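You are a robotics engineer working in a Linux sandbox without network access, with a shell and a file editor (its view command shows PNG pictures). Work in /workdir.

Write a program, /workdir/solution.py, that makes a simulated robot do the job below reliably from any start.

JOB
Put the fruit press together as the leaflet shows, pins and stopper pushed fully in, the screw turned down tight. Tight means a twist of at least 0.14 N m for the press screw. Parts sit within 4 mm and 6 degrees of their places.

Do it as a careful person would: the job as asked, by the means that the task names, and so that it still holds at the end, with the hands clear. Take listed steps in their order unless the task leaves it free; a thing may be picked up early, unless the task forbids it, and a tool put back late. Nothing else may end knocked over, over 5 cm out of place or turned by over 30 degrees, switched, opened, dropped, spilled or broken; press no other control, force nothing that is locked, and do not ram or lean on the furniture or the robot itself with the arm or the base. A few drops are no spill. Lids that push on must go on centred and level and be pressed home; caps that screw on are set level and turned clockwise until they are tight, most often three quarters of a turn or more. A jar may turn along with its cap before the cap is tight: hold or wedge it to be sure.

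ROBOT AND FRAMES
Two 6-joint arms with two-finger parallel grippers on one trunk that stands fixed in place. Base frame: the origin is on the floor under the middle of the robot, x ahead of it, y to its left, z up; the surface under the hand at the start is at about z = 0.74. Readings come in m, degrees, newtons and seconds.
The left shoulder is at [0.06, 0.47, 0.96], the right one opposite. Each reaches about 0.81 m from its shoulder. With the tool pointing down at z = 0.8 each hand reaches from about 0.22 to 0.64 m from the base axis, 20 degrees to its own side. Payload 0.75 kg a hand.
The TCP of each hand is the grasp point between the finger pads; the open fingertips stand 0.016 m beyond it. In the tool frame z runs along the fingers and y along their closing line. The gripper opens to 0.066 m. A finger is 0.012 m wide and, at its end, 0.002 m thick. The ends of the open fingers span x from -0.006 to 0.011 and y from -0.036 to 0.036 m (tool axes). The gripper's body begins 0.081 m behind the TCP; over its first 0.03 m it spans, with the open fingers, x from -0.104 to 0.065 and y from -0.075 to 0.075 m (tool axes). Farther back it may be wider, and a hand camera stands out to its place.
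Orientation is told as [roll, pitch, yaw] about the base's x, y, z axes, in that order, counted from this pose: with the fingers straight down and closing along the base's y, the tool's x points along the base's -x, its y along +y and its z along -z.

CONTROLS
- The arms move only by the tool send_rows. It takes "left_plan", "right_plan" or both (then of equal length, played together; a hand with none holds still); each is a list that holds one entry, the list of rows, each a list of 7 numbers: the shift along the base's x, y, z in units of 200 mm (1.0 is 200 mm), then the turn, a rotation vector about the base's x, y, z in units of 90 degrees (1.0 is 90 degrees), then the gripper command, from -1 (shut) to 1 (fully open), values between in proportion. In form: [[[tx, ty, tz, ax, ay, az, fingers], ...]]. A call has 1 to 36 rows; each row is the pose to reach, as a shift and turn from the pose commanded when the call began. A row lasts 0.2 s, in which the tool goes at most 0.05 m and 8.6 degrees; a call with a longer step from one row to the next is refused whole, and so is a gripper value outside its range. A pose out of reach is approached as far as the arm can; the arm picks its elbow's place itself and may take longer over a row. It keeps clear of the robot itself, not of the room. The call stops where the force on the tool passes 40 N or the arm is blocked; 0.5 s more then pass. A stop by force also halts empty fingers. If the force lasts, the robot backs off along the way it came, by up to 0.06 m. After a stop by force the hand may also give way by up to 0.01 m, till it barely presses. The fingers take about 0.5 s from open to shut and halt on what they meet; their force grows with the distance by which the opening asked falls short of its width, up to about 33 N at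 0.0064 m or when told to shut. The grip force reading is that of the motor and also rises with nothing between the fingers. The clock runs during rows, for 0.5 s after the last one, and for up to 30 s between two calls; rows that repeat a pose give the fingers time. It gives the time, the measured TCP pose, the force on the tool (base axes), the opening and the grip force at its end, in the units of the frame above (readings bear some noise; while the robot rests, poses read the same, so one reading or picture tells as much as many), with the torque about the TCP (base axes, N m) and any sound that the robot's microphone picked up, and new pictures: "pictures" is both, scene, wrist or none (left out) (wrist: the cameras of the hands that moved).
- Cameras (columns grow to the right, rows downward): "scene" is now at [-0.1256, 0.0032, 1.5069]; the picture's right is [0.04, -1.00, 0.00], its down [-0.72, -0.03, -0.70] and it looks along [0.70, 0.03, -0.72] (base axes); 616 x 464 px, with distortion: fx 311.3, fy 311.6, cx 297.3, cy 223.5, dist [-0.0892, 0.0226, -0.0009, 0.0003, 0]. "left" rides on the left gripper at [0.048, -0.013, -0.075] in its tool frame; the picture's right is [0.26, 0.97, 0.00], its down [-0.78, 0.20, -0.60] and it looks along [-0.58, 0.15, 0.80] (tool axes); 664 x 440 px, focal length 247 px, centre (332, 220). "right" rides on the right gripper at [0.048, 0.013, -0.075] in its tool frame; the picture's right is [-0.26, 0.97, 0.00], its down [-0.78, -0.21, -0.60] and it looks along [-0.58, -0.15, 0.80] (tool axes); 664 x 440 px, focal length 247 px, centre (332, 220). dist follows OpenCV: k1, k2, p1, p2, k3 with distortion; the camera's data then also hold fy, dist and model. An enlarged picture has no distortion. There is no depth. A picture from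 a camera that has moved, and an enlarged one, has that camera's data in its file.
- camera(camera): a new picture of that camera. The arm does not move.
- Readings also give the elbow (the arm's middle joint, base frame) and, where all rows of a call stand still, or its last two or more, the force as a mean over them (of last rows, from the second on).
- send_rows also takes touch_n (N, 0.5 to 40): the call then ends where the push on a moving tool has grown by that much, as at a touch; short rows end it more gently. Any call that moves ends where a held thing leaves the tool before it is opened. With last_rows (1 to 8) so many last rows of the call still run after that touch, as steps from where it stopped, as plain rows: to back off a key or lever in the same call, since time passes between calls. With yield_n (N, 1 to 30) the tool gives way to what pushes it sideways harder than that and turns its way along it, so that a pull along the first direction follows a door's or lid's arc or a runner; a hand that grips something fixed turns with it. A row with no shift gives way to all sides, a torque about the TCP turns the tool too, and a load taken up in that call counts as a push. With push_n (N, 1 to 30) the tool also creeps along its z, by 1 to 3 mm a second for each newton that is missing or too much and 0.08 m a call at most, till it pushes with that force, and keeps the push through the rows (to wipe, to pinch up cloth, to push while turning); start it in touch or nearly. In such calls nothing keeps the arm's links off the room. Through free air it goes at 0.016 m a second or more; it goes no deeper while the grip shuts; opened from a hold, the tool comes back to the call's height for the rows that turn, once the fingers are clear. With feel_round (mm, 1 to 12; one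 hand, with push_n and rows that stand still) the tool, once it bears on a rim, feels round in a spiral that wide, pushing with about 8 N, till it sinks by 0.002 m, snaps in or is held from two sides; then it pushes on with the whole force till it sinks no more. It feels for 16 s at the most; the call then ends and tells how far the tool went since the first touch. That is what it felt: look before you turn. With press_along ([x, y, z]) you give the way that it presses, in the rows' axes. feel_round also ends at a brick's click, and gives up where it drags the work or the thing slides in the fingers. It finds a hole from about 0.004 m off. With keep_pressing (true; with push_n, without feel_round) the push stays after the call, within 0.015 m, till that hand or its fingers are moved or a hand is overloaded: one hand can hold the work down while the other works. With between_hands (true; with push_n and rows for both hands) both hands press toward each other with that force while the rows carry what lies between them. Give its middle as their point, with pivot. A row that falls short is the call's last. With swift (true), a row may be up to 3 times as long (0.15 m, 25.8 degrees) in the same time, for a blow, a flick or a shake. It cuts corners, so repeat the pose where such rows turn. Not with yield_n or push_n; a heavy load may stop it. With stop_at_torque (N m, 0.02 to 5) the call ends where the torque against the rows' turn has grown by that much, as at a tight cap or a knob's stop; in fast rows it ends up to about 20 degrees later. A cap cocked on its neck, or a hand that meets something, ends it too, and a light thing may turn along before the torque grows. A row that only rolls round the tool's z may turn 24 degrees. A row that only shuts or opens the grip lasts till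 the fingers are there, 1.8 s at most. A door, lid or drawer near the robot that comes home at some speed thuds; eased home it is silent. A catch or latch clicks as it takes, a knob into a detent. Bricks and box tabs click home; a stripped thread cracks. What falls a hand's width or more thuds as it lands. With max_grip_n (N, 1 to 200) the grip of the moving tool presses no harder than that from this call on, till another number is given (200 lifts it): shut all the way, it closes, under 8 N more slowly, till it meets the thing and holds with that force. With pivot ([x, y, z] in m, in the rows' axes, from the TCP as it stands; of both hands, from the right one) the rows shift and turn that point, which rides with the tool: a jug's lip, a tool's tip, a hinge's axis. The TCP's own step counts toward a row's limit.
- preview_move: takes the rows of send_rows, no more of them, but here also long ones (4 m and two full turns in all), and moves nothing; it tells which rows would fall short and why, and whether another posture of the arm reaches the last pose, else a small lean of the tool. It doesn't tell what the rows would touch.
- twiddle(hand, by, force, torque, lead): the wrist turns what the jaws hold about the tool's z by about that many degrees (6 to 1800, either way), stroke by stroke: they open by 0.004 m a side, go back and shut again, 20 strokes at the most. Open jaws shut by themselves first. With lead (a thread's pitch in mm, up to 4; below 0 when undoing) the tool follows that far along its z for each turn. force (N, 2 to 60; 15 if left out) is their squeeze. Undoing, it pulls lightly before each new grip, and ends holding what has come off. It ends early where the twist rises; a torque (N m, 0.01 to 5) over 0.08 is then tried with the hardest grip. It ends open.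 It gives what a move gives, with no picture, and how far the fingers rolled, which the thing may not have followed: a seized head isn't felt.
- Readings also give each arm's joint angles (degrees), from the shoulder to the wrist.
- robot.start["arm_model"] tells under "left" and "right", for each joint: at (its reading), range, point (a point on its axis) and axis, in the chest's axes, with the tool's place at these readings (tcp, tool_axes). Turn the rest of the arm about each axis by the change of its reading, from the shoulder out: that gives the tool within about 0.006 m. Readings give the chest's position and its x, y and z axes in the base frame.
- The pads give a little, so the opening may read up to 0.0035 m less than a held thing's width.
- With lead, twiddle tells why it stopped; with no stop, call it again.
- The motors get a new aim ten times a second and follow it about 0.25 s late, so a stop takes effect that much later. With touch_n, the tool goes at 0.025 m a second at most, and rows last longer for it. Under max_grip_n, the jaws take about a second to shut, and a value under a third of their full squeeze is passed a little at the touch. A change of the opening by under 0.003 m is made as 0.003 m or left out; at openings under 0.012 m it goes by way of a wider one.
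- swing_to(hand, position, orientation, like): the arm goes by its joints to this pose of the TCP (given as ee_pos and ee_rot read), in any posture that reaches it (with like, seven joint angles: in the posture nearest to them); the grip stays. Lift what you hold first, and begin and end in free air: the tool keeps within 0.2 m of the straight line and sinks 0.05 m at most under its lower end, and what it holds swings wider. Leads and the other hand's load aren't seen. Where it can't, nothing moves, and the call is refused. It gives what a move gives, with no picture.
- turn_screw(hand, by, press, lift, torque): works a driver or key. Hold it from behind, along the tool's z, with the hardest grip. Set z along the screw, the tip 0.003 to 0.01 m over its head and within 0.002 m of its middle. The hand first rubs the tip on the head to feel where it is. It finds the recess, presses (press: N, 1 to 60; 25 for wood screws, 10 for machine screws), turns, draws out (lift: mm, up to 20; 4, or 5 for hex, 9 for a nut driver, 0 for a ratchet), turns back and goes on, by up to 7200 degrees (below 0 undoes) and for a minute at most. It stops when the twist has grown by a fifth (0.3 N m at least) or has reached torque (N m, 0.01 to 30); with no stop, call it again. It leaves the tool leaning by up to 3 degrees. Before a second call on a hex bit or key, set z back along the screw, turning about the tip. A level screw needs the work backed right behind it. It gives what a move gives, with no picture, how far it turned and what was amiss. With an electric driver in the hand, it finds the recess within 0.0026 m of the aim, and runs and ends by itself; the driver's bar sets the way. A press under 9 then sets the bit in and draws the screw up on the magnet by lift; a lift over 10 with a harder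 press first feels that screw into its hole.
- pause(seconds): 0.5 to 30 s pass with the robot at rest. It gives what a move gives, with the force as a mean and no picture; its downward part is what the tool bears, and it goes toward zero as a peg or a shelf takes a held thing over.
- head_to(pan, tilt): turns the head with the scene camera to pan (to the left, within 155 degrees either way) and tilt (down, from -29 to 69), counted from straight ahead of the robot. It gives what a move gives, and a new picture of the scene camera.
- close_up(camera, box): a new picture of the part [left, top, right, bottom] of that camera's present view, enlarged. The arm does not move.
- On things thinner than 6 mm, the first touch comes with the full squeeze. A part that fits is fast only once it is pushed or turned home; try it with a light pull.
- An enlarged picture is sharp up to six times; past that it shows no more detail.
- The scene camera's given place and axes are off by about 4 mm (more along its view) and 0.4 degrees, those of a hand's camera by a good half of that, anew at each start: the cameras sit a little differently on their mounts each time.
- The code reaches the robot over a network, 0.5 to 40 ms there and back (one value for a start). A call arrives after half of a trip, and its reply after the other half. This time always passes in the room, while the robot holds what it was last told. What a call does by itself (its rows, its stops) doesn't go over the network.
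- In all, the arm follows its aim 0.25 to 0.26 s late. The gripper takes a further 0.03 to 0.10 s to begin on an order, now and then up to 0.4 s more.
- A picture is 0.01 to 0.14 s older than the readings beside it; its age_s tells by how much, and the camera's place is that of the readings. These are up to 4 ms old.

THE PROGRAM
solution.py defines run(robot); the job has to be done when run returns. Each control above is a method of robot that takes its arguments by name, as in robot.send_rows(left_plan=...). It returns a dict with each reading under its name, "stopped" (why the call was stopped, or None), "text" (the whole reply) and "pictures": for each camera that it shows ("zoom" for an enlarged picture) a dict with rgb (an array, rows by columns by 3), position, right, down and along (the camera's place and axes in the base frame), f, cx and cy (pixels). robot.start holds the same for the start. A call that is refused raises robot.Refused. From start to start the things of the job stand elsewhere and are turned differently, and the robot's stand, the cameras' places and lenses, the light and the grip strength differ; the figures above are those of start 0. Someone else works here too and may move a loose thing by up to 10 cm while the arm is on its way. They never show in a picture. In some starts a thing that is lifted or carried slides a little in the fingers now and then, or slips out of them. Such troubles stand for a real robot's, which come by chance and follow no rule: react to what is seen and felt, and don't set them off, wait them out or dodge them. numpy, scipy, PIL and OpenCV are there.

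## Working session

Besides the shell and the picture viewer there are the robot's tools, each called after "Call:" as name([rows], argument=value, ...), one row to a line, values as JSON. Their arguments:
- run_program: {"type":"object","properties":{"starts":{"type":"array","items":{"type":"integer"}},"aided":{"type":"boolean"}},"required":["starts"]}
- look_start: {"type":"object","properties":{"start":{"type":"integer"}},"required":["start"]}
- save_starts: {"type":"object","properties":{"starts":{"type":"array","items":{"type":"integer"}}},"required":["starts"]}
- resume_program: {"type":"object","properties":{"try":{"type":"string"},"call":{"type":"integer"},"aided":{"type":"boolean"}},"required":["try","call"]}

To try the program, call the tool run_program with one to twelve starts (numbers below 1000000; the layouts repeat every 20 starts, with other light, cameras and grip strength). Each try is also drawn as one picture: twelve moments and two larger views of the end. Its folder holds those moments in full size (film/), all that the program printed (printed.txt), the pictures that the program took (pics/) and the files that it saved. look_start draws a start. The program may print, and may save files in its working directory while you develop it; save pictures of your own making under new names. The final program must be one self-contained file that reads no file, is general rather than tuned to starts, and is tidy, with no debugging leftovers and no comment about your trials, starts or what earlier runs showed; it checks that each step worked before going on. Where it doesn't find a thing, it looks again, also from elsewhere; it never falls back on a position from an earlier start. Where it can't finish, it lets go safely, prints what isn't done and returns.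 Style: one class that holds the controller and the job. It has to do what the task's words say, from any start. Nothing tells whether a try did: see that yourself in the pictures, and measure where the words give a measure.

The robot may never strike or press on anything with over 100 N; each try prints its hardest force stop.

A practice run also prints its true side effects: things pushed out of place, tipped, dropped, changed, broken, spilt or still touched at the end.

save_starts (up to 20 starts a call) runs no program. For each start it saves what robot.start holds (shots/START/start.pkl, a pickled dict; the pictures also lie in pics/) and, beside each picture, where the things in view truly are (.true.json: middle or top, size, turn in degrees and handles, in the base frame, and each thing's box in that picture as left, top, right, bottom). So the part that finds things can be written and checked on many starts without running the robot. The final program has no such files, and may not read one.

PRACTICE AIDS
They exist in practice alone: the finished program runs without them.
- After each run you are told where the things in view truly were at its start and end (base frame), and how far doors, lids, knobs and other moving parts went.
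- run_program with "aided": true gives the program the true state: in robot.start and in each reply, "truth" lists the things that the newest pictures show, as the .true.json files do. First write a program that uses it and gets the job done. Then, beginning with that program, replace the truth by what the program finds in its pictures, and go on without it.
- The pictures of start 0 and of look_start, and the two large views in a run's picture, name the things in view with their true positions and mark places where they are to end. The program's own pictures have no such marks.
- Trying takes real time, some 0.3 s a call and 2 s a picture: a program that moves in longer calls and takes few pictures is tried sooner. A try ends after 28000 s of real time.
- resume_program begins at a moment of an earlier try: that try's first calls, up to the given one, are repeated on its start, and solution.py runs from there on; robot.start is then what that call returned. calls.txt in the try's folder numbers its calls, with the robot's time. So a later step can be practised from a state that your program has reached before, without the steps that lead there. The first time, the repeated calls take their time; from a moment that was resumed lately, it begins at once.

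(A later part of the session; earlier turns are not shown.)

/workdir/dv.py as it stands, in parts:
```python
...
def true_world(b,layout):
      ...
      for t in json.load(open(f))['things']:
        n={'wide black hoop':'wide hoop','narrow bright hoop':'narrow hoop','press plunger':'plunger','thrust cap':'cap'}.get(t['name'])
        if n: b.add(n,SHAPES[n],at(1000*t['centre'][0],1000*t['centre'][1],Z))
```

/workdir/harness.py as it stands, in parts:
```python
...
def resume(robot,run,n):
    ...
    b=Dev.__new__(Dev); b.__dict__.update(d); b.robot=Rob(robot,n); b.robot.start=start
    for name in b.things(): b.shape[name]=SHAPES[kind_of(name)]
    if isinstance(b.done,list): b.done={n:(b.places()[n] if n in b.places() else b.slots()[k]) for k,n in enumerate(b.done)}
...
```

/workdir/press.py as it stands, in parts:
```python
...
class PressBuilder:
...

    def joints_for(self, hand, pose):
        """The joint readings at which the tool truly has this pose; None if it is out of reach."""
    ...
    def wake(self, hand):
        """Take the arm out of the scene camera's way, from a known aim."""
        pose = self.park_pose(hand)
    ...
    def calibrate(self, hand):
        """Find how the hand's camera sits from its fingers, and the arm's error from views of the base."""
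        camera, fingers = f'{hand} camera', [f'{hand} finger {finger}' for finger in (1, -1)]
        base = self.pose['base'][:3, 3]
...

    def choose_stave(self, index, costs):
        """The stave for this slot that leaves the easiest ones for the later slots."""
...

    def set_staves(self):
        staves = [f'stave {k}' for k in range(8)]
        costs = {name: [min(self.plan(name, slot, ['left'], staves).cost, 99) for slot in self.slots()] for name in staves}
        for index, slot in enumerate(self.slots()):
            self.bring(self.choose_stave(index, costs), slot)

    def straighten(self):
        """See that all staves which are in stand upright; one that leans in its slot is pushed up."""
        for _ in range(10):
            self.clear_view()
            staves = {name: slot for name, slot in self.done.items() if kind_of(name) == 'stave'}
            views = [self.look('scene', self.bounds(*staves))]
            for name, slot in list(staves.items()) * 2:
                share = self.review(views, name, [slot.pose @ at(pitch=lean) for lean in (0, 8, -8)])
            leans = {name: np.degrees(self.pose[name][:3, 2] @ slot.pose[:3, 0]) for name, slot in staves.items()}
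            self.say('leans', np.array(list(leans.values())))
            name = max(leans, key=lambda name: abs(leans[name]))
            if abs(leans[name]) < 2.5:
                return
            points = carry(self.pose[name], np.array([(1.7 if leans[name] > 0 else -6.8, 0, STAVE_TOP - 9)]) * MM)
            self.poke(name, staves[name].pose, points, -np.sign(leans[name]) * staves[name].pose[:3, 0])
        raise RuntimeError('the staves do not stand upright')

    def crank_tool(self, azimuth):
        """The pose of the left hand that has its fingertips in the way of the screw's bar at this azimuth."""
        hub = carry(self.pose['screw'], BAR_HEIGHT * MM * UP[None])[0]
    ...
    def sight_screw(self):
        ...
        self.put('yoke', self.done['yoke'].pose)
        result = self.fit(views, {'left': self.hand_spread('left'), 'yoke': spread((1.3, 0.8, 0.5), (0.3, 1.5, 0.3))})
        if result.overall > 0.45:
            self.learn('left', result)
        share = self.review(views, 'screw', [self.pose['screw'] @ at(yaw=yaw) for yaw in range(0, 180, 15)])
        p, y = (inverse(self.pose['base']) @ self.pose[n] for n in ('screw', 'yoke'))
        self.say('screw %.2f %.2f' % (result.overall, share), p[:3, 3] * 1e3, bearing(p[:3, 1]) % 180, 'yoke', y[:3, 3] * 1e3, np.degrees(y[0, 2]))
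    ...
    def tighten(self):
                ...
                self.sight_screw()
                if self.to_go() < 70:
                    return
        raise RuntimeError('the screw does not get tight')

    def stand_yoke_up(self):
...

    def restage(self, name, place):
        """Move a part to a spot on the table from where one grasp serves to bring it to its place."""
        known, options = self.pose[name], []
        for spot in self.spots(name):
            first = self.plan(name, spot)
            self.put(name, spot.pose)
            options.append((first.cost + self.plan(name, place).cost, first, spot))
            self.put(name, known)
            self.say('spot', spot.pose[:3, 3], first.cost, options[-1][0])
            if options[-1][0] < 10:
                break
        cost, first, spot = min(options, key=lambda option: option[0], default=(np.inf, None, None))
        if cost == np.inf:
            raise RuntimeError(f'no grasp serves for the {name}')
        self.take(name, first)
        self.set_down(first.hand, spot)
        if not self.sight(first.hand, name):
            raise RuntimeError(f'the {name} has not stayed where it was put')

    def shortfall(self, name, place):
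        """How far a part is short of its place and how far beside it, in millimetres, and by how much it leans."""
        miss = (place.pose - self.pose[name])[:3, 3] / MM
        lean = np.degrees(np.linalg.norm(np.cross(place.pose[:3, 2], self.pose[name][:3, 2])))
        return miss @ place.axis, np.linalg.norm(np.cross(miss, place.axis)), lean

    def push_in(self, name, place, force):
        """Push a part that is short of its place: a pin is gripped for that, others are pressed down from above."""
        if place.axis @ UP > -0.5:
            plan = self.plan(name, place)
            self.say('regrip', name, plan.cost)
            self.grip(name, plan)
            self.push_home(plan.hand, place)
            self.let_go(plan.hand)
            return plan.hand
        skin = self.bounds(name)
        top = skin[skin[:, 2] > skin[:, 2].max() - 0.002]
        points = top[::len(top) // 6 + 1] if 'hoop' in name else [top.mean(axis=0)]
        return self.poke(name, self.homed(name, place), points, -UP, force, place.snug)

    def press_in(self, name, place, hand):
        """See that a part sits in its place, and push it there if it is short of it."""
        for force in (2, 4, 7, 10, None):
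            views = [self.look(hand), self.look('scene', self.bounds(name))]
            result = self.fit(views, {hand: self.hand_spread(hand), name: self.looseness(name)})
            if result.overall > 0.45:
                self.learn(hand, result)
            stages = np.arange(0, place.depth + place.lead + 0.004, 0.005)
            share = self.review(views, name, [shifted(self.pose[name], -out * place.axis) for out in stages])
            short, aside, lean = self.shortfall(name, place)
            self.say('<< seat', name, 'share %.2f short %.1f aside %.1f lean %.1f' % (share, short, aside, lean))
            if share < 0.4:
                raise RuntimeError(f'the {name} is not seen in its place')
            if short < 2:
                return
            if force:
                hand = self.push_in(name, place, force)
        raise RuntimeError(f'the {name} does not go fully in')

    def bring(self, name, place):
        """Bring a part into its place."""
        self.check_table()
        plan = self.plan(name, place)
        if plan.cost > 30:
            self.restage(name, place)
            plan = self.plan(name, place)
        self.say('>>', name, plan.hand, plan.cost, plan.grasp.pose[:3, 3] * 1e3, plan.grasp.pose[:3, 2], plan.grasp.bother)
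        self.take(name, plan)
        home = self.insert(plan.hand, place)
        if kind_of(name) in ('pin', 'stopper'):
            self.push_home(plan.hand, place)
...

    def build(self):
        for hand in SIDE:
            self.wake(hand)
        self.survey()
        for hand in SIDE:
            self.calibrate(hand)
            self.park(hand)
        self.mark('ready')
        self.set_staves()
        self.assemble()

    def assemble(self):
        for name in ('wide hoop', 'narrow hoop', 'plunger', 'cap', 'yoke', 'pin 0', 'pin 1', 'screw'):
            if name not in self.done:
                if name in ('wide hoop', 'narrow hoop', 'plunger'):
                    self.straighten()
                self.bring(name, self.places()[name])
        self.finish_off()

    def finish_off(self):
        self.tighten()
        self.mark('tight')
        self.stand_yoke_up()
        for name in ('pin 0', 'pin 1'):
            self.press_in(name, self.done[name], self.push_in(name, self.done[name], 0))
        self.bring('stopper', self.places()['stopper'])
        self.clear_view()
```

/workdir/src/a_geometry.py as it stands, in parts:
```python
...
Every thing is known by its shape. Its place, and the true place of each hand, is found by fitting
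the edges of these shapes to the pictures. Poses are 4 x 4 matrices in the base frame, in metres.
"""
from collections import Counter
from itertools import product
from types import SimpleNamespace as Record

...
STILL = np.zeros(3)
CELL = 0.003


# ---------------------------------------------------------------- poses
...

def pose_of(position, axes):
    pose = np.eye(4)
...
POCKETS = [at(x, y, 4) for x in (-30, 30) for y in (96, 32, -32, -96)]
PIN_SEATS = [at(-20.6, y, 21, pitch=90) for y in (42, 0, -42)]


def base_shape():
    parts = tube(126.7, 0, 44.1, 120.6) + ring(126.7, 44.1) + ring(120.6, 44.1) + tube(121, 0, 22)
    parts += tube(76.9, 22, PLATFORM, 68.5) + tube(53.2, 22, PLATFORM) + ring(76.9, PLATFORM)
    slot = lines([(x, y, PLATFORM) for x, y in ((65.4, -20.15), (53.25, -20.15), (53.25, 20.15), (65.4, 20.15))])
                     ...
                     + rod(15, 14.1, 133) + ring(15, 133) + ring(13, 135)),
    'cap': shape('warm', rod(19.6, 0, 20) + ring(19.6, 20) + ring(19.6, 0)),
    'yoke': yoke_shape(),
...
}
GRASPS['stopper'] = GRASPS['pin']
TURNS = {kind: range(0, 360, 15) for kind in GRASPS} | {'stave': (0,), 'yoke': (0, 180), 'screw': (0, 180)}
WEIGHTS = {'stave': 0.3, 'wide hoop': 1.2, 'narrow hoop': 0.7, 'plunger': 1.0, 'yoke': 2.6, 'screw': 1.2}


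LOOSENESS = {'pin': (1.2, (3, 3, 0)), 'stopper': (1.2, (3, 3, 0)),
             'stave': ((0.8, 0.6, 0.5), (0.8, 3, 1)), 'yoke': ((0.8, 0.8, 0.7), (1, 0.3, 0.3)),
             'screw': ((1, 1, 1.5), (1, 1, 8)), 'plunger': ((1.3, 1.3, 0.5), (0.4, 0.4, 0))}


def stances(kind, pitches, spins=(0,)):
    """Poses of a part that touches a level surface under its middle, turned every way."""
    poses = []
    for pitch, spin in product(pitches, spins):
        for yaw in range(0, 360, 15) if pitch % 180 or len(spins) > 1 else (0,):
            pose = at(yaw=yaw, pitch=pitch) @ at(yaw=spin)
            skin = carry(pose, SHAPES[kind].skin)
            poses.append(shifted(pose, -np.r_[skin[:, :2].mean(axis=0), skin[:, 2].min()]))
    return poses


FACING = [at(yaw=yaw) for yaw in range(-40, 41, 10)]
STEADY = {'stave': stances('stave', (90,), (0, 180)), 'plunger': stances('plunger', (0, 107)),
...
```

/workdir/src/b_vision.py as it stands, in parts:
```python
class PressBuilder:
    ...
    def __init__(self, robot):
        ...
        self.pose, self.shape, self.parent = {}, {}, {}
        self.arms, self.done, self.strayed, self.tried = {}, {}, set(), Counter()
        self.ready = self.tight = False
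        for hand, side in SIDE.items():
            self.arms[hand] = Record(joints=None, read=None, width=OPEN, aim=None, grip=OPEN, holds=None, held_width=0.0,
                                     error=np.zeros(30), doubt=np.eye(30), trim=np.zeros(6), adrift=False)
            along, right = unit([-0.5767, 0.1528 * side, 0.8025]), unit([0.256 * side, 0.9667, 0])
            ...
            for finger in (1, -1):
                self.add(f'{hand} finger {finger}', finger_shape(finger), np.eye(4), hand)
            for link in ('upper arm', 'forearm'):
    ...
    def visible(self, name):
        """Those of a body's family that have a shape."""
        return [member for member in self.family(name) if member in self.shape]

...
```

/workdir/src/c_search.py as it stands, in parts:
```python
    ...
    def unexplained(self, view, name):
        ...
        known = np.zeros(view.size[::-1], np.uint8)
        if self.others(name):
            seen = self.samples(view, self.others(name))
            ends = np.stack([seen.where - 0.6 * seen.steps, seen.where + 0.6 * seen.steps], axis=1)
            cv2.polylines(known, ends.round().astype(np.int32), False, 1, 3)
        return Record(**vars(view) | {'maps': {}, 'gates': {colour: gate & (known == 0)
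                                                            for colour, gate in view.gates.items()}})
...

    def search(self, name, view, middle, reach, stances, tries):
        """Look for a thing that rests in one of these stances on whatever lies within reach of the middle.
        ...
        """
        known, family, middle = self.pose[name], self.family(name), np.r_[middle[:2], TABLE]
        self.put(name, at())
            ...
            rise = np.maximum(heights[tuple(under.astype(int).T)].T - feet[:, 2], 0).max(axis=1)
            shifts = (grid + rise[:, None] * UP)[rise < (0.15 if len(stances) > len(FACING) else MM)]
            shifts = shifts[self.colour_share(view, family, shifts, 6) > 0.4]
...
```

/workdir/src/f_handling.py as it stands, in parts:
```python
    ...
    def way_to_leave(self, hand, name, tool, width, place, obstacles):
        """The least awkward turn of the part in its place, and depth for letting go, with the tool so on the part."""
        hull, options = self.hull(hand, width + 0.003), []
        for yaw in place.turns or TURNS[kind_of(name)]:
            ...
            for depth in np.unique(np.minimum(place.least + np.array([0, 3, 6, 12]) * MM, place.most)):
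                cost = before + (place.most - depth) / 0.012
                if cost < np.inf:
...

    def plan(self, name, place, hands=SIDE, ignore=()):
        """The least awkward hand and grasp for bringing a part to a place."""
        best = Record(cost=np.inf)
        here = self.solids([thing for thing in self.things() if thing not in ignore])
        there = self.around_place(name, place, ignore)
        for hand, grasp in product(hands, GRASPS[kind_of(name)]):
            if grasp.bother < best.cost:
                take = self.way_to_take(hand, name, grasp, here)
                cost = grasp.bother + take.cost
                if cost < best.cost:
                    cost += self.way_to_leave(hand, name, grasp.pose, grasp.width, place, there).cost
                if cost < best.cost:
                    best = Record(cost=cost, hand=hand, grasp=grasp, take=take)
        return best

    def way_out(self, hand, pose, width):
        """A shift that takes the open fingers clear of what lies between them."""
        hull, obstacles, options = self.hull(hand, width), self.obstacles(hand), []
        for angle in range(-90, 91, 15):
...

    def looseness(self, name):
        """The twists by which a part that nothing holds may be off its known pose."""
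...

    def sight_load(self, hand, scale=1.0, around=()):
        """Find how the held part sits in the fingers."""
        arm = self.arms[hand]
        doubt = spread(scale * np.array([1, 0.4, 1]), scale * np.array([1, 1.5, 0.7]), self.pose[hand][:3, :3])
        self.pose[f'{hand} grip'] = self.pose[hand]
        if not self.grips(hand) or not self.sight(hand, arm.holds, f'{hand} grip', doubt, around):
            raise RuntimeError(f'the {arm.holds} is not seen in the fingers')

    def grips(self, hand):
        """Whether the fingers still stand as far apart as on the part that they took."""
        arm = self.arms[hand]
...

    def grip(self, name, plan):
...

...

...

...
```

```bash
cd /workdir; cat > src/e_survey.py <<'E'

    # ------------------------------------------------------------ finding things

    def bounds(self, *names):
        return np.concatenate([carry(self.pose[name], self.shape[name].skin) for name in names])

    def aim_head(self, pan, tilt):
        picture = self.note(self.robot.head_to(pan=pan, tilt=tilt))['pictures']['scene']
        left, _, right = np.linalg.svd(np.array([picture['right'], picture['down'], picture['along']]).T)
        self.add('scene camera', None, pose_of(picture['position'], left @ right))

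    def look_about(self, middle):
        """A view of the table round a point from the scene camera."""
        return self.look('scene', middle + np.array([(x, y, z) for x, z in ((-0.27, 0), (0.2, 0.16))
                                                     for y in (-0.26, 0.26)]))

    def look_down(self, middle):
        """A view of the table round a point from the camera of the nearer hand."""
        hand = 'left' if middle[1] > -0.05 else 'right'
        self.park(OTHER[hand])
        heading, hull, obstacles = bearing(middle - SHOULDER[hand]), self.hull(hand, OPEN), self.obstacles(hand)
        poses = [pose_of(middle + turn('z', heading) @ (-back, 0, height), tool_axes(heading, 45, 180))
                 for back in (0, 0.05, 0.1, 0.15, 0.25) for height in (0.27, 0.38)]
        self.arms[hand].grip = OPEN
        self.travel(hand, min(poses, key=lambda pose: max(self.strain(hand, pose, hull, obstacles), 1)))
        view = self.look(hand)
        self.locate_hand(hand, [view])
        return view

    def survey(self, attempt):
        """Find all things on the table with the scene camera, turned a little differently at each attempt."""
        self.aim_head(2 + 7 * wrapped(attempt, 3), 42 + attempt % 4)
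        roots = ('base', 'rack', 'stand', 'block', 'cradle', 'plunger', 'cap', 'wide hoop', 'narrow hoop')
        for name in roots:
            self.add(name, SHAPES[name], at())
        for name, (holder, pose) in HOLDERS.items():
            self.add(name, SHAPES[kind_of(name)], pose, holder)
        self.add('leaflet', SHAPES['leaflet'], at(), 'rack')
        views = [self.look_about(middle) for middle in BANDS]
        for name in roots:
            stances = [at()] if name in GRASPS else FACING
            matches = [match for view, middle in zip(views, BANDS)
                       for match in self.search(name, view, middle, (0.22, 0.19), stances, 4)]
            merit, pose = max(matches, key=lambda match: match[0], default=(0, shifted(at(), BANDS[1])))
            self.say('survey', name, merit, pose[:3, 3])
            if merit < 0.2 and name not in GRASPS:
                raise RuntimeError(f'the {name} is not seen')
            self.put(name, pose)
        views = [self.look('scene', self.bounds(*self.visible(name))) for name in roots]
        for _ in range(2):
            free = {name: spread((3, 3, 0), (0, 0, 2)) for name in roots}
            self.fit(views, {'scene camera': spread(4, 0.4), **free}, hunt=False)

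    def calibrate(self, hand):
        """Find how the hand's camera sits from its fingers, and the arm's error from views of the base."""
        camera, fingers = f'{hand} camera', [f'{hand} finger {finger}' for finger in (1, -1)]
        base = self.pose['base'][:3, 3]
        heading = bearing(base - SHOULDER[hand])
        for k, (swing, tilt, roll) in enumerate(((0, 45, 0), (35, 50, 0), (-30, 30, 180), (10, 60, 0))):
            axes = tool_axes(heading + SIDE[hand] * swing, tilt, roll)
            place = base + 0.3 * UP - (0.1, 0.1, 0.16, 0.1)[k] * unit([*(base - SHOULDER[hand])[:2], 0])
            self.travel(hand, pose_of(place, axes))
            if k < 3:
                self.set_fingers(hand, (OPEN, 0.036, OPEN)[k])
            view = self.look(hand)
            if k < 3:
                mount = spread((1.5, 1.5, 3) if k == 0 else (0.7, 0.7, 1.5), 0.1, self.pose[camera][:3, :3])
                self.fit([view], {camera: mount}, fingers)
            self.fit([view], {hand: self.hand_spread(hand)})
            self.locate_hand(hand, [view])

    def outlooks(self, near):
        """Views in which to seek a thing, each with the middle of the part of the table that it shows."""
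        middles = [np.r_[np.clip(near[:2], (0.3, -0.6), (0.7, 0.6)), TABLE], *BANDS]
        for look in (self.look_about, self.look_down):
            for middle in middles:
                yield look(middle), middle

    def recognise(self, name, cameras, guesses):
        """Take a close look for a thing at these poses. Tells whether it is at one of them."""
        points = np.concatenate([carry(pose, self.shape[name].skin) for pose in guesses])
        views = [self.unexplained(self.look(camera, points), name) for camera in cameras]
        result = self.review(views, name, guesses, 1)
        self.say('recognise', name, result.overall, result.met, self.pose[name][:3, 3], self.pose[name][:3, 2])
        return result.overall > 0.55 and result.met > 25

    def find(self, name):
        """Find a thing that is not where it was: right below that, round about, then all over the table."""
        known, kind = self.pose[name], kind_of(name)
        self.parent[name] = None
        self.strayed.add(name)
        drops = np.arange(0, np.clip(self.bounds(name)[:, 2].min() - TABLE, 0.001, 0.13), 0.006)
        if self.recognise(name, ['scene'], [shifted(known, -drop * UP) for drop in drops]):
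            return
        self.put(name, at())
        for view, middle in self.outlooks(known[:3, 3]):
            for stances in (STEADY[kind], STEADY[kind] + PROPPED[kind]) if kind in GRASPS else (FACING,):
                for merit, pose in self.search(name, view, middle, 0.19, stances, 12, 0.15)[:2]:
                    self.say('match', name, merit, pose[:3, 3], pose[:3, 2])
                    if merit > 0.3 and self.recognise(name, sorted({view.camera, 'scene'}), twins(kind, pose)):
                        return
                    self.put(name, at())
        self.put(name, known)
        raise RuntimeError(f'the {name} is not found')

    def take_stock(self):
        """See that every thing is where it is known to be, and find those that are not."""
        self.clear_view()
        glance = self.fit([self.look_about(middle) for middle in BANDS], {'scene camera': spread(0.1, 0.01)}, hunt=False)
        self.say('glance', *['%s %.2f/%d' % (n, glance.share[n], glance.amount[n]) for n in glance.share if glance.share[n] < 0.6])
        for name in sorted(self.things(), key=lambda name: name in self.lost):
            if name in self.lost or glance.share[name] < 0.5 and glance.amount[name] > 10:
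                views = [self.look('scene', self.bounds(name))]
                result = self.review(views, name, postures(kind_of(name), self.pose[name]))
                self.say('stock', name, result.overall, result.shown)
                if result.overall < 0.5 and (result.shown > 30 or name in self.lost):
                    self.lost.add(name)
                    self.find(name)
                self.lost.discard(name)
        for name, place in list(self.done.items()):
            short, aside, _ = self.shortfall(name, place)
            if max(short, aside) > 10:
                del self.done[name]
E
cat > /tmp/ed.py <<'E'
def sub(path, old, new, count=1):
    path='/workdir/src/'+[f for f in __import__('os').listdir('/workdir/src') if f.startswith(path)][0]
    s=open(path).read()
    assert s.count(old)>=1, (path, old[:70])
    open(path,'w').write(s.replace(old,new,count))
def fn(path, name, new):
    """replace a whole method / function"""
    import re
    path='/workdir/src/'+[f for f in __import__('os').listdir('/workdir/src') if f.startswith(path)][0]
    s=open(path).read()
    m=re.search(r'^( *)def '+name+r'\(',s,re.M); assert m,(path,name)
    ind=len(m.group(1)); lines=s[m.start():].split('\n'); k=1
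    while k<len(lines) and (not lines[k].strip() or len(lines[k])-len(lines[k].lstrip())>ind): k+=1
    while not lines[k-1].strip(): k-=1
    rest='\n'.join(lines[k:])
    new=new.strip('\n')
    open(path,'w').write(s[:m.start()]+(new+'\n'+rest if new else rest.lstrip('\n')))
E
cp /tmp/ed.py /workdir/ed.py
python - <<'E'
from ed import *
sub('b',"self.arms, self.done, self.strayed, self.tried = {}, {}, set(), Counter()","self.arms, self.done, self.tried = {}, {}, Counter()\n        self.lost, self.strayed = set(), set()")
sub('b',"""        \"\"\"Those of a body's family that have a shape.\"\"\"
        return [member for member in self.family(name) if member in self.shape]""","""        \"\"\"Those of a body's family that have edges to see.\"\"\"
        return [member for member in self.family(name) if member in self.shape and len(self.shape[member].points)]""")
sub('c',"def search(self, name, view, middle, reach, stances, tries):","def search(self, name, view, middle, reach, stances, tries, highest=MM):")
sub('c',"known, family, middle = self.pose[name], self.family(name), np.r_[middle[:2], TABLE]","known, family = self.pose[name], self.visible(name)")
sub('c',"[rise < (0.15 if len(stances) > len(FACING) else MM)]","[rise < highest]")
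sub('c',"""        if self.others(name):
            seen = self.samples(view, self.others(name))
            ends = np.stack([seen.where - 0.6 * seen.steps, seen.where + 0.6 * seen.steps], axis=1)
            cv2.polylines(known, ends.round().astype(np.int32), False, 1, 3)
""","""        seen = self.samples(view, self.others(name))
        ends = np.stack([seen.where - 0.6 * seen.steps, seen.where + 0.6 * seen.steps], axis=1)
        cv2.polylines(known, list(ends.round().astype(np.int32)), False, 1, 3)
""")
sub('a',"CELL = 0.003\n","CELL = 0.003\nBANDS = [np.array([0.52, y, TABLE]) for y in (-0.34, 0.03, 0.4)]\n")
sub('a',"""PIN_SEATS = [at(-20.6, y, 21, pitch=90) for y in (42, 0, -42)]
""","""HOLDERS = {f'stave {k}': ('rack', pocket) for k, pocket in enumerate(POCKETS)}
HOLDERS |= {'yoke': ('stand', at(z=4)), 'screw': ('block', at(z=4))}
HOLDERS |= {name: ('cradle', at(-20.6, y, 21, pitch=90)) for name, y in (('pin 0', 42), ('pin 1', 0), ('stopper', -42))}
""")
sub('a',"ring(19.6, 20) + ring(19.6, 0)),","ring(19.6, 20) + ring(19.6, 0) + ring(16.2, 0)),")
sub('a','''FACING = [''','''def twins(kind, pose):
    """The poses in which a part fills nearly the same room, turned over about its middle."""
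    skin = SHAPES[kind].skin
    middle = pose_of((skin.min(axis=0) + skin.max(axis=0)) / 2, np.eye(3))
    flips = {'stave': ((0, 0), (0, 180), (180, 0), (180, 180)), 'cap': ((0, 0), (0, 180))}.get(kind, ((0, 0),))
    return [pose @ middle @ at(yaw=yaw, pitch=pitch) @ inverse(middle) for yaw, pitch in flips]


def postures(kind, pose):
    """The poses that a part may take without leaving what it stands in."""
    if kind == 'screw':
        return [pose @ at(yaw=yaw) for yaw in range(0, 180, 15)]
    return [pose @ at(pitch=lean) for lean in ((0, 8, -8) if kind == 'stave' else (0,))]


FACING = [''')
sub('a',"""GRASPS['stopper'] = GRASPS['pin']
""","""GRASPS['stopper'] = GRASPS['pin']
RESCUES = {
    'stave': sum((grasps(38.8, 56, (x, 0, 76), (heading,), range(40, 141, 10), 2, reach)
                  for heading, x in ((0, -1.4), (180, -2.4)) for reach in (9, 12)), [])
    + grasps(13.6, 32, (0, 0, 72), (90, -90), range(40, 141, 10), 2, 0),
    'plunger': grasps(30, 54, (0, 0, 105), (0,), range(40, 141, 10), 2, 6),
    'cap': grasps(39.2, 60, (0, 0, 8), (0,), range(80, 171, 10), 2, 9),
    'screw': grasps(15.2, 36, (0, 0, 64), range(-60, 61, 15), range(70, 131, 10), 2, 9),
    'pin': grasps(18, 38, (0, 0, 11), (0,), (170, 50, 40), 2, 11),
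}
RESCUES['stopper'] = RESCUES['pin']
""")
sub('d','''    def joints_for(''','''    def locate_hand(self, hand, views, free=()):
        """Fit a hand, and the free bodies, to these views, and learn from it if it matches them."""
        result = self.fit(views, {hand: self.hand_spread(hand), **dict(free)})
        if result.overall > 0.45:
            self.learn(hand, result)
        return result

    def joints_for(''')
fn('f','looseness','')
fn('f','plan','''
    def plan(self, name, place, hands=SIDE, ignore=()):
        """The least awkward hand and grasp for bringing a part to a place; one that was tried before counts as worse."""
        best, kind = Record(cost=np.inf), kind_of(name)
        here = self.solids([thing for thing in self.things() if thing not in ignore])
        there = self.around_place(name, place, ignore)
        choice = GRASPS[kind] + RESCUES.get(kind, []) * (name in self.strayed)
        for hand, (index, grasp) in product(hands, enumerate(choice)):
            cost = grasp.bother + self.tried[name, hand, index]
            if cost < best.cost:
                take = self.way_to_take(hand, name, grasp, here)
                cost += take.cost
            if cost < best.cost:
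                cost += self.way_to_leave(hand, name, grasp.pose, grasp.width, place, there).cost
            if cost < best.cost:
                best = Record(cost=cost, hand=hand, grasp=grasp, index=index, take=take)
        return best
''')
sub('f',"hull, options = self.hull(hand, width + 0.003), []","hull, options = self.hull(hand, width + 0.004), []")
sub('f',"cost = before + (place.most - depth) / 0.012","cost = before + (place.most - depth) / 0.02")
fn('f','sight_load','''
    def sight_load(self, hand, scale=1.0, around=()):
        """Find how the held part sits in the fingers; it may have slid or swung there."""
        name = self.arms[hand].holds
        if not self.grips(hand):
            raise RuntimeError(f'the {name} has slipped out of the fingers')
        doubt = spread(scale * np.array([1, 0.4, 1]), scale * np.array([1, 1.5, 0.7]), self.pose[hand][:3, :3])
        self.pose[f'{hand} grip'] = self.pose[hand]
        if not self.sight(hand, name, f'{hand} grip', doubt, around):
            held, pads = self.pose[name], self.pose[hand] @ at(z=8)
            guesses = [shifted(pads @ at(pitch=swing) @ inverse(pads) @ held, -slide * UP)
                       for swing in range(-70, 71, 7) for slide in (0, 0.007)]
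            self.strayed.add(name)
            views = [self.look(hand), self.look('scene', self.bounds(name), 0.06)]
            if self.review(views, name, guesses).overall < 0.5:
                self.put(name, held)
                raise RuntimeError(f'the {name} is not seen in the fingers')
''')
fn('f','grip','''
    def grip(self, name, plan):
        """Shut the fingers on a part; where that fails, they open and draw back."""
        if plan.cost == np.inf:
            raise RuntimeError(f'no grasp serves for the {name}')
        hand, grasp, arm = plan.hand, plan.grasp, self.arms[plan.hand]
        self.park(OTHER[hand])
        shift = self.way_out(hand, self.pose[name] @ plan.take.tool, grasp.opening)
        arm.grip = grasp.opening
        self.travel(hand, shifted(self.pose[name] @ plan.take.tool, shift))
        if not self.sight(hand, name):
            self.lost.add(name)
            raise RuntimeError(f'the {name} is not where it was')
        self.tried[name, hand, plan.index] += 1
        tool = self.pose[name] @ plan.take.tool
        self.glide(hand, tool, push=STILL if name in self.strayed else None)
        self.settle(hand, hand, tool, tool[:3, 2], 0.0015, 3)
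        if gap(self.pose[hand], tool)[0] < 6:
            self.set_fingers(hand, 0)
            if max(grasp.width - 0.006, 0.001) < arm.width < grasp.width + 0.003:
                self.hold(hand, name, self.pose[name] @ at(yaw=plan.take.yaw) @ grasp.pose)
                return
            self.set_fingers(hand, grasp.opening)
        self.glide(hand, shifted(self.pose[hand], shift), push=STILL)
        self.lost.add(name)
        raise RuntimeError(f'the fingers have missed the {name}')
''')
fn('f','take','''
    def take(self, name, plan):
        self.grip(name, plan)
        if not self.lift(plan.hand):
            self.let_go(plan.hand)
            self.lost.add(name)
            raise RuntimeError(f'the {name} has not come along')
        self.sight_load(plan.hand, 2)
''')
fn('f','lift','''
    def lift(self, hand, way=UP):
        """Draw the held part out of what it stands in. Tells whether it came."""
        points, obstacles = self.bounds(self.arms[hand].holds), self.obstacles(hand)
        length = next((length for length in np.arange(0.025, 0.11, 0.005)
                       if self.room(points + length * way, obstacles) > 0.012), 0.03)
        goal = shifted(self.pose[hand], length * way)
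        self.glide(hand, goal, 0.006, STILL)
        return self.grips(hand) and gap(self.pose[hand], goal)[0] < 12
''')
fn('f','let_go','''
    def let_go(self, hand):
        """Open the fingers as far as there is room for them, and draw back. In a narrow place they open gently."""
        arm = self.arms[hand]
        obstacles = self.obstacles(hand, [arm.holds])
        widths = np.clip(arm.width + np.array([24, 18, 13, 9, 6, 3.5]) * MM, 0.0125, OPEN)
        opening = next((width for width in widths
                        if self.room(carry(self.pose[hand], self.hull(hand, width)), obstacles) > 0.004), widths[-1])
        if arm.holds:
            self.parent[arm.holds], arm.holds = None, None
        if opening < arm.width + 0.005:
            self.set_fingers(hand, opening - 0.0035)
        self.set_fingers(hand, opening)
        self.glide(hand, shifted(self.pose[hand], self.way_out(hand, self.pose[hand], opening)), 0.006, STILL)
''')
sub('f',"while depth() < leave.depth - 0.0012 and force < 7:","while depth() < leave.depth - 0.0016 and force < 7:")
sub('f',"""        self.travel(hand, tool_at(-place.lead - 0.025))
""","""        self.travel(hand, tool_at(-place.lead - 0.025))
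        arm.way_back = -axis
""")
sub('f',"""        self.parent[name], arm.holds, arm.held_width = f'{hand} grip', name, arm.width
""","""        self.parent[name], arm.holds, arm.held_width, arm.way_back = f'{hand} grip', name, arm.width, UP
        self.strayed.discard(name)
""")
fn('f','set_down','''
    def set_down(self, hand, spot):
        """Put the held part on the table."""
        arm = self.arms[hand]
        name = arm.holds
        pose = self.way_to_leave(hand, name, inverse(self.pose[name]) @ self.pose[hand], arm.width, spot,
                                 self.around_place(name, spot)).mouth
        self.travel(hand, self.tool_for(hand, shifted(pose, 0.025 * UP)))
        if name not in self.lost:
            self.sight_load(hand)
        self.glide(hand, self.tool_for(hand, shifted(pose, 0.004 * UP)), push=STILL)
        self.glide(hand, self.tool_for(hand, pose), 0.002, -1.5 * UP)
        self.set_fingers(hand, max(arm.width + 0.006, 0.0125))
        self.let_go(hand)
        self.strayed.add(name)

    def leave(self, hand, place):
        """Leave the held part in a place."""
        name = self.arms[hand].holds
        if place.depth == 0:
            self.set_down(hand, place)
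            return
        home = self.insert(hand, place)
        if place.axis @ UP > -0.5:
            self.push_home(hand, place)
        self.let_go(hand)
        self.put(name, home)
        self.strayed.discard(name)
        place.pose = home
''')
E
python - <<'E'
from ed import *
fn('g','choose_stave','''
    def choose_stave(self, slots, costs):
        """The stave for the first of these slots that leaves the easiest ones for the others."""
        waiting, options = [name for name in costs if name not in self.done], []
        for name in waiting:
            rest = np.array([costs[other][9 - len(slots):] for other in waiting if other != name], ndmin=2)
            cost = -99 if self.has_entered(name, slots[0]) else min(self.plan(name, slots[0], ['left']).cost, 99)
            options.append((cost + rest[linear_sum_assignment(rest)].sum(), name))
        return min(options)[1]
''')
fn('g','set_staves','''
    def set_staves(self):
        """Fill the open slots. A stave that has fallen over is first stood in the rack again."""
        staves = [name for name in HOLDERS if kind_of(name) == 'stave' and name not in self.done]
        slots = [slot for slot in self.slots() if all(gap(slot.pose, place.pose)[0] > 8 for place in self.done.values())]
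        for name in staves:
            if self.pose[name][2, 2] < 0.9:
                self.move(name, min(self.berths(name), key=lambda berth: self.plan(name, berth).cost))
        costs = {name: [min(self.plan(name, slot, ['left'], staves).cost, 99) for slot in slots] for name in staves}
        for index, slot in enumerate(slots):
            self.bring(self.choose_stave(slot, {name: row[index + 1:] for name, row in costs.items()}), slot)
''')
fn('g','choose_stave','''
    def choose_stave(self, slot, later):
        """The stave for this slot that leaves the easiest ones for the later slots, whose costs are given."""
        waiting, options = [name for name in later if name not in self.done], []
        for name in waiting:
            rest = np.array([later[other] for other in waiting if other != name], ndmin=2)
            cost = -999 if self.has_entered(name, slot) else min(self.plan(name, slot, ['left']).cost, 99)
            options.append((cost + rest[linear_sum_assignment(rest)].sum(), name))
        return min(options)[1]
''')
fn('g','straighten','''
    def straighten(self):
        """See that all staves stand upright; one that leans in its slot is pushed up."""
        staves = {name: slot for name, slot in self.done.items() if kind_of(name) == 'stave'}
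        for _ in range(10):
            self.clear_view()
            views = [self.look('scene', self.bounds(*staves))]
            for name, slot in list(staves.items()) * 2:
                self.review(views, name, postures('stave', slot.pose))
            leans = {name: np.degrees(self.pose[name][:3, 2] @ slot.pose[:3, 0]) for name, slot in staves.items()}
            self.say('leans', np.array(list(leans.values())))
            name = max(leans, key=lambda name: abs(leans[name]))
            if abs(leans[name]) < 3:
                return
            side, home = np.sign(leans[name]), staves[name].pose
            faces = [(1.7 - y * y / 125 if side > 0 else -6.8, y, STAVE_TOP - 8) for y in (0, 14, -14)]
            self.poke(name, home @ at(pitch=side), carry(self.pose[name], np.array(faces) * MM), -side * home[:3, 0])
        raise RuntimeError('the staves do not stand upright')
''')
sub('g',"""        result = self.fit(views, {'left': self.hand_spread('left'), 'yoke': spread((1.3, 0.8, 0.5), (0.3, 1.5, 0.3))})
        if result.overall > 0.45:
            self.learn('left', result)
        share = self.review(views, 'screw', [self.pose['screw'] @ at(yaw=yaw) for yaw in range(0, 180, 15)])
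""","""        result = self.locate_hand('left', views, {'yoke': spread((1.3, 0.8, 0.5), (0.3, 1.5, 0.3))})
        share = self.review(views, 'screw', postures('screw', self.pose['screw'])).overall
""")
fn('g','spots','''
    def is_free(self, name, pose, berth):
        """Whether no other thing comes so near to a part at this pose, the table and its holder aside."""
        holder = HOLDERS.get(name, [None])[0] if pose[2, 2] > 0.9 else None
        around = self.solids([thing for thing in self.others(name) if thing != holder])
        return distances(carry(pose, self.shape[name].skin), *around).min() > berth

    def berths(self, name):
        """The free places in the holder that a stave, the yoke or the screw came in."""
        kind = kind_of(name)
        depth, least = {'stave': (11.6, 6), 'yoke': (41.8, 41), 'screw': (42, 41)}.get(kind, (0, 0))
        poses = [self.pose[holder] @ pose for other, (holder, pose) in HOLDERS.items() if kind_of(other) == kind]
        return [seat(pose, depth, least, 0.75, turns=(0, 180)) for pose in poses
                if depth and self.is_free(name, pose, 0.008)]

    def spots(self, name, stances):
        """Free places for putting a part down: its berths, then the table between the two arms."""
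        yield from self.berths(name)
        for y, x, stance in product((0, 60, -60, 120, -120, 180, -180, 260, -260), (340, 280, 400), stances):
            pose = at(x, y, TABLE / MM) @ stance
            if self.is_free(name, pose, 0.03):
                yield seat(pose, 0, 0, 2)
''')
fn('g','restage','''
    def restage(self, name, place):
        """Move a part to a spot from where one grasp serves to bring it to its place."""
        known, options = self.pose[name], []
        self.strayed.add(name)
        stances = [stance for stance in STEADY[kind_of(name)] if abs(stance[1, 2]) < 0.01 and stance[2, 2] > -0.9]
        for spot in self.spots(name, stances):
            self.put(name, spot.pose)
            second = self.plan(name, place).cost
            self.put(name, known)
            first = self.plan(name, spot) if second < 30 else Record(cost=np.inf)
            options.append((first.cost + second, first, spot))
            self.say('spot', spot.pose[:3, 3], spot.pose[:3, 2], first.cost, second)
            if min(option[0] for option in options) < 10 + len(options):
                break
        _, first, spot = min(options, key=lambda option: option[0], default=(0, Record(cost=np.inf), None))
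        self.take(name, first)
        self.leave(first.hand, spot)
        if not self.sight(first.hand, name):
            self.lost.add(name)
            raise RuntimeError(f'the {name} has not stayed where it was put')

    def move(self, name, place):
        """Take a part to a place and leave it there. Returns the hand that did it."""
        plan = self.plan(name, place)
        if plan.cost > 30:
            self.restage(name, place)
            plan = self.plan(name, place)
        if plan.cost < np.inf:
            self.say('>>', name, plan.hand, plan.cost, plan.grasp.pose[:3, 3] * 1e3, plan.grasp.pose[:3, 2], plan.grasp.bother)
        self.take(name, plan)
        self.leave(plan.hand, place)
        return plan.hand

    def has_entered(self, name, place):
        """Whether a part stands in the way that leads into its place."""
        short, aside, lean = self.shortfall(name, place)
        return aside < 5 and lean < 12 and -3 < short < place.depth + place.lead - 0.002
''')
sub('g',"-3 < short < place.depth + place.lead - 0.002","-3 < short < (place.depth + place.lead) / MM - 2")
sub('g',"""            self.say('regrip', name, plan.cost)
""","""            self.say('regrip', name, plan.cost)
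""")
fn('g','press_in','''
    def press_in(self, name, place, hand):
        """See that a part sits in its place, with the help of a hand that is near it, and push it there if need be."""
        for force in (2, 4, 7, 10, None):
            views = [self.look(hand), self.look('scene', self.bounds(name))]
            self.locate_hand(hand, views, {name: self.looseness(name)})
            stages = np.arange(0, place.depth + place.lead + 0.004, 0.005)
            guesses = postures(kind_of(name), self.pose[name])
            share = self.review(views, name, guesses + [shifted(guesses[0], -out * place.axis) for out in stages]).overall
            short, aside, lean = self.shortfall(name, place)
            self.say('<< seat', name, 'share %.2f short %.1f aside %.1f lean %.1f' % (share, short, aside, lean))
            if share < 0.4 or aside > 8:
                self.lost.add(name)
                raise RuntimeError(f'the {name} is not seen in its place')
            if short < 2:
                return
            if force:
                hand = self.push_in(name, place, force)
        raise RuntimeError(f'the {name} does not go fully in')
''')
fn('g','bring','''
    def bring(self, name, place):
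        """Bring a part into its place. One that has got there half way is taken anew if it can be, else pushed on."""
        if self.has_entered(name, place) and (self.shortfall(name, place)[0] < 2 or self.plan(name, place).cost > 30):
            place.pose, hand = self.homed(name, place), 'left'
        else:
            hand = self.move(name, place)
        self.press_in(name, place, hand)
        self.done[name] = place
        self.mark(name)
''')
fn('g','finish_off','')
fn('g','assemble','''
    def assemble(self):
        """Go through the leaflet's steps that are not done yet."""
        self.set_staves()
        for name in ('wide hoop', 'narrow hoop', 'plunger', 'cap', 'yoke', 'pin 0', 'pin 1', 'screw'):
            if name not in self.done:
                self.take_stock()
                if name in ('wide hoop', 'narrow hoop', 'plunger'):
                    self.straighten()
                self.bring(name, self.places()[name])
        if not self.tight:
            self.tighten()
            self.mark('tight')
        self.stand_yoke_up()
        for name in ('pin 0', 'pin 1'):
            self.press_in(name, self.done[name], self.push_in(name, self.done[name], 0))
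        if 'stopper' not in self.done:
            self.bring('stopper', self.places()['stopper'])
        self.take_stock()

    def put_away(self, hand):
        """Put down what the hand holds at the first spot that it can get it to, at worst just as it hangs."""
        arm = self.arms[hand]
        name = arm.holds
        if self.lift(hand, arm.way_back):
            with suppress(RuntimeError):
                self.lost.add(name)
                self.sight_load(hand, 2)
                self.lost.discard(name)
        if not self.grips(hand) or self.room(self.bounds(name), self.obstacles(hand)) < 0:
            self.let_go(hand)
        else:
            stances = [stance for stance in STEADY[kind_of(name)] if abs(stance[1, 2]) < 0.01]
            hanging = [rested(kind_of(name), at(yaw=yaw) @ self.pose[name]) for yaw in (0, 45, -45)]
            tool = inverse(self.pose[name]) @ self.pose[hand]
            for spot in chain(self.spots(name, stances), self.spots(name, hanging)):
                if spot.depth and (name in self.lost or self.tried[name] > 1):
                    continue
                if self.way_to_leave(hand, name, tool, arm.width, spot, self.around_place(name, spot)).cost < 30:
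                    self.tried[name] += 1
                    self.leave(hand, spot)
                    break
            else:
                raise RuntimeError(f'there is no spot for the {name}')
        self.lost.add(name)

    def free_hands(self):
        for hand, arm in self.arms.items():
            if arm.holds:
                self.put_away(hand)

    def prepare(self, attempt):
        """Get to know the table and the hands, unless that is done; then make sure of where everything is."""
        if not self.ready:
            for hand in SIDE:
                self.wake(hand)
            self.survey(attempt)
            for hand in SIDE:
                self.calibrate(hand)
                self.park(hand)
            self.ready = True
        self.free_hands()
        self.take_stock()
        self.mark('ready')

    def undone(self):
        return [name for name in PARTS if name not in self.done] + ['tightening the screw'] * (not self.tight)
''')
fn('g','build','''
    def build(self):
        """Do the job. After a mishap, take stock and go on from what is there."""
        for attempt in range(ATTEMPTS):
            try:
                self.prepare(attempt)
                self.assemble()
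                if not self.undone():
                    print('The press is put together.')
                    return
            except (RuntimeError, self.robot.Refused) as mishap:
                print(f'Mishap: {mishap}.')
                self.mark('mishap')
        for step in (self.free_hands, self.free_hands, self.clear_view):
            with suppress(RuntimeError, self.robot.Refused):
                step()
        print('Not done:', ', '.join(self.undone()) or 'the last check')
''')
sub('g',"""                if self.to_go() < 70:
                    return
""","""                if self.to_go() < 70:
                    self.tight = True
                    return
""")
sub('a',"from itertools import product\n","from contextlib import suppress\nfrom itertools import chain, product\n")
sub('a',"""def stances(kind, pitches, spins=(0,)):
    \"\"\"Poses of a part that touches a level surface under its middle, turned every way.\"\"\"
    poses = []
    for pitch, spin in product(pitches, spins):
        for yaw in range(0, 360, 15) if pitch % 180 or len(spins) > 1 else (0,):
            pose = at(yaw=yaw, pitch=pitch) @ at(yaw=spin)
            skin = carry(pose, SHAPES[kind].skin)
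            poses.append(shifted(pose, -np.r_[skin[:, :2].mean(axis=0), skin[:, 2].min()]))
    return poses
""","""def rested(kind, pose):
    \"\"\"A part turned as in this pose, with its middle over the origin and its lowest point level with it.\"\"\"
    skin = carry(pose, SHAPES[kind].skin)
    return shifted(pose, -np.r_[skin[:, :2].mean(axis=0), skin[:, 2].min()])


def stances(kind, pitches, spins=(0,)):
    \"\"\"Poses of a part that is tipped by these angles toward every side.\"\"\"
    return [rested(kind, at(yaw=yaw, pitch=pitch) @ at(yaw=spin)) for pitch, spin in product(pitches, spins)
            for yaw in (range(0, 360, 15) if pitch % 180 else (0,))]
""")
sub('a',"\n\ndef base_shape():","STEPS = ('wide hoop', 'narrow hoop', 'plunger', 'cap', 'yoke', 'pin 0', 'pin 1', 'screw')\nPARTS = (*(f'stave {k}' for k in range(8)), *STEPS, 'stopper')\nATTEMPTS = 12\n\n\ndef base_shape():")
sub('g',"for name in ('wide hoop', 'narrow hoop', 'plunger', 'cap', 'yoke', 'pin 0', 'pin 1', 'screw'):","for name in STEPS:")
sub('b',"held_width=0.0,\n                                     error","held_width=0.0,\n                                     way_back=UP, error")
E
sed -i 's/^    for name in b.things(): b.shape\[name\]=SHAPES\[kind_of(name)\]/&\n    for k,v in dict(tried=Counter(),lost=set(),strayed=set(),ready=True,tight=False).items(): b.__dict__.setdefault(k,v)\n    b.parent["leaflet"]="rack"/; s/a.__dict__.setdefault(.adrift.,False);/& a.__dict__.setdefault("way_back",UP);/' harness.py
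sh build.sh; python -c "import press"; sed -n '/def sight(/,/def sight_load/p' src/f_handling.py | head -3; cat dv.py
```

```text
    def sight(self, hand, name, body=None, doubt=None, around=()):
        """Look at a part with the hand's and the scene's camera, and fit the hand and the body that bears the part.

"""offline helpers"""
import pickle, glob, json, time
from press import *
from PIL import Image
np.set_printoptions(precision=2,suppress=True,linewidth=200)
def overlay(b,view,names=None,sc=1):
    im=cv2.resize((255*(view.rgb/255.)**.75).astype(np.uint8),None,fx=sc,fy=sc,interpolation=cv2.INTER_CUBIC)
    s=b.samples(view,names or b.things())
    for u in s.where: cv2.circle(im,tuple((((u+.5)*sc-.5)*16).astype(int)),13,(0,255,0),-1,cv2.LINE_AA,4)
    return im
def sheet(ims,cols=2,out='/workdir/tmp/m.png',sc=1):
    ims=[cv2.resize(i,None,fx=sc,fy=sc,interpolation=cv2.INTER_AREA) for i in ims]
    w=max(i.shape[1] for i in ims);h=max(i.shape[0] for i in ims); o=np.zeros((h*((len(ims)+cols-1)//cols),w*cols,3),np.uint8)
    for j,i in enumerate(ims): o[(j//cols)*h:(j//cols)*h+i.shape[0],(j%cols)*w:(j%cols)*w+i.shape[1]]=i
    Image.fromarray(o).save(out)
def true_world(b,layout):
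    Z=740
    b.add('base',SHAPES['base'],at(585,50,Z)); b.add('rack',SHAPES['rack'],at(630,345,Z))
    for k,p in enumerate(POCKETS): b.add(f'stave {k}',SHAPES['stave'],b.pose['rack']@p)
    b.add('stand',SHAPES['stand'],at(565,-385,Z)); b.add('yoke',SHAPES['yoke'],at(565,-385,Z+4))
    b.add('block',SHAPES['block'],at(685.3,-165,Z)); b.add('screw',SHAPES['screw'],at(685.3,-165,Z+4))
    b.add('cradle',SHAPES['cradle'],at(591.7,-255,Z)); b.add('leaflet',SHAPES['leaflet'],b.pose['rack'])
    for n,s,p in zip(('pin 0','pin 1','stopper'),('pin','pin','stopper'),PIN_SEATS): b.add(n,SHAPES[s],b.pose['cradle']@p)
    for f in glob.glob(f'/workdir/shots/{layout%20}/pics/*.true.json'):
      for t in json.load(open(f))['things']:
        n={'wide black hoop':'wide hoop','narrow bright hoop':'narrow hoop','press plunger':'plunger','thrust cap':'cap'}.get(t['name'])
        if n: b.add(n,SHAPES[n],at(1000*t['centre'][0],1000*t['centre'][1],Z))
```

```bash
cd /workdir; cat > sv.py <<'E'
"""offline survey on recorded pictures"""
from harness import *
import glob,json
def pic(run,n):
    f=glob.glob(f'/workdir/runs/{run}/pics/{n:03d}_*.png')[0]; d=json.load(open(f[:-3]+'json')); d['rgb']=np.array(Image.open(f).convert('RGB')); return d
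class Fake:
    Refused=Exception
    def __init__(s,run):
        s.run=run; s.k=6; st=sorted(glob.glob(f'/workdir/runs/{run}/state_*.pkl'))[0]; s.start=pickle.load(open(st,'rb'))[2]
    def head_to(s,**k): return dict(s.start,pictures={'scene':pic(s.run,6)})
    def close_up(s,**k):
        s.k+=1
        if s.k>9: raise StopIteration
        return {'pictures':{'zoom':pic(s.run,s.k)}}
if __name__=='__main__':
  for run in sys.argv[1:]:
    b=Dev(Rob(Fake(run))); b.draw=False; t=time.time(); out=[]
    b.say=lambda *w: out.append('%s %.2f (%d,%d)'%(w[1][:6],w[2],w[3][0]*1e3,w[3][1]*1e3))
    try: b.survey(0)
    except StopIteration: pass
    print(run,'%.0fs'%(time.time()-t),*out)
E
ls runs/036_start21/pics/*.png | sed -n 4,9p; python sv.py 036_start21 036_start23 036_start24 036_start25 036_start26 036_start27
```

```text
runs/036_start21/pics/006_scene.png
runs/036_start21/pics/007_zoom.png
runs/036_start21/pics/008_zoom.png
runs/036_start21/pics/009_zoom.png
runs/036_start21/pics/010_zoom.png
runs/036_start21/pics/012_zoom.png
036_start21 27s base 0.89 (592,52) rack 0.89 (638,349) stand 0.95 (573,-383) block 0.34 (728,350) cradle 0.83 (605,-252) plunge 0.77 (451,-166) cap 0.82 (542,-291) wide h 0.75 (410,274) narrow 0.94 (396,451)
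036_start23 25s base 0.90 (588,49) rack 0.88 (634,345) stand 0.92 (564,-385) block 0.37 (408,-127) cradle 0.65 (598,-255) plunge 0.27 (381,-120) cap 0.84 (433,-251) wide h 0.71 (387,272) narrow 0.85 (415,491)
036_start24 24s base 0.88 (581,53) rack 0.91 (626,347) stand 0.91 (562,-378) block 0.53 (708,321) cradle 0.78 (594,-249) plunge 0.79 (456,-110) cap 0.83 (495,-295) wide h 0.73 (428,222) narrow 0.90 (463,425)
036_start25 21s base 0.89 (589,38) rack 0.84 (633,333) stand 0.90 (572,-398) block 0.39 (463,-150) cradle 0.59 (603,-268) plunge 0.69 (446,-146) cap 0.84 (480,-264) wide h 0.68 (395,136) narrow 0.85 (417,385)
036_start26 21s base 0.69 (595,44) rack 0.81 (644,341) stand 0.91 (573,-394) block 0.48 (429,-119) cradle 0.63 (608,-263) plunge 0.09 (373,-78) cap 0.74 (398,-299) wide h 0.56 (464,240) narrow 0.82 (416,444)
036_start27 20s base 0.78 (582,56) rack 0.84 (627,350) stand 0.92 (563,-373) block 0.32 (706,271) cradle 0.74 (595,-244) plunge 0.76 (459,-118) cap 0.74 (502,-219) wide h 0.61 (397,292) narrow 0.82 (396,487)
```

```bash
cd /workdir; python - <<'E'
s=open('sv.py').read()
s=s.replace("    def head_to(s,**k): return dict(s.start,","    def head_to(s,**k): return dict(s.start,**{'right_ee_pos':[.24,-.56,1.12],'right_joint angles':[-25.6,-27.4,0,105.6,-2.1,102.9,-28.0],'left_ee_pos':[.24,.56,1.12],'left_joint angles':[-25.6,-27.4,0,105.6,-2.1,102.9,-28.0]},")
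open('sv.py','w').write(s)
E
python sv.py 036_start21 036_start23 036_start24 036_start25 036_start26 036_start27
```

```text
036_start21 26s base 0.90 (592,52) rack 0.89 (638,349) stand 0.94 (572,-382) block 0.66 (693,-162) cradle 0.82 (605,-252) plunge 0.77 (451,-166) cap 0.82 (542,-291) wide h 0.75 (410,274) narrow 0.94 (396,451)
036_start23 21s base 0.91 (588,49) rack 0.88 (636,346) stand 0.91 (565,-386) block 0.63 (688,-166) cradle 0.65 (599,-255) plunge 0.73 (392,-123) cap 0.82 (433,-251) wide h 0.71 (387,273) narrow 0.85 (415,491)
036_start24 20s base 0.88 (581,53) rack 0.91 (626,347) stand 0.91 (561,-378) block 0.84 (681,-160) cradle 0.77 (594,-249) plunge 0.76 (456,-110) cap 0.83 (495,-295) wide h 0.73 (428,222) narrow 0.90 (463,425)
036_start25 21s base 0.88 (589,38) rack 0.84 (633,333) stand 0.83 (571,-398) block 0.78 (691,-177) cradle 0.71 (603,-268) plunge 0.81 (446,-146) cap 0.82 (480,-264) wide h 0.68 (395,136) narrow 0.85 (417,385)
036_start26 20s base 0.70 (595,43) rack 0.81 (644,341) stand 0.90 (574,-394) block 0.62 (697,-173) cradle 0.66 (608,-263) plunge 0.75 (412,-115) cap 0.74 (398,-299) wide h 0.56 (464,240) narrow 0.82 (416,444)
036_start27 22s base 0.73 (582,57) rack 0.84 (627,350) stand 0.82 (562,-373) block 0.81 (681,-155) cradle 0.71 (595,-244) plunge 0.69 (459,-118) cap 0.73 (502,-219) wide h 0.60 (397,292) narrow 0.82 (396,487)
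```

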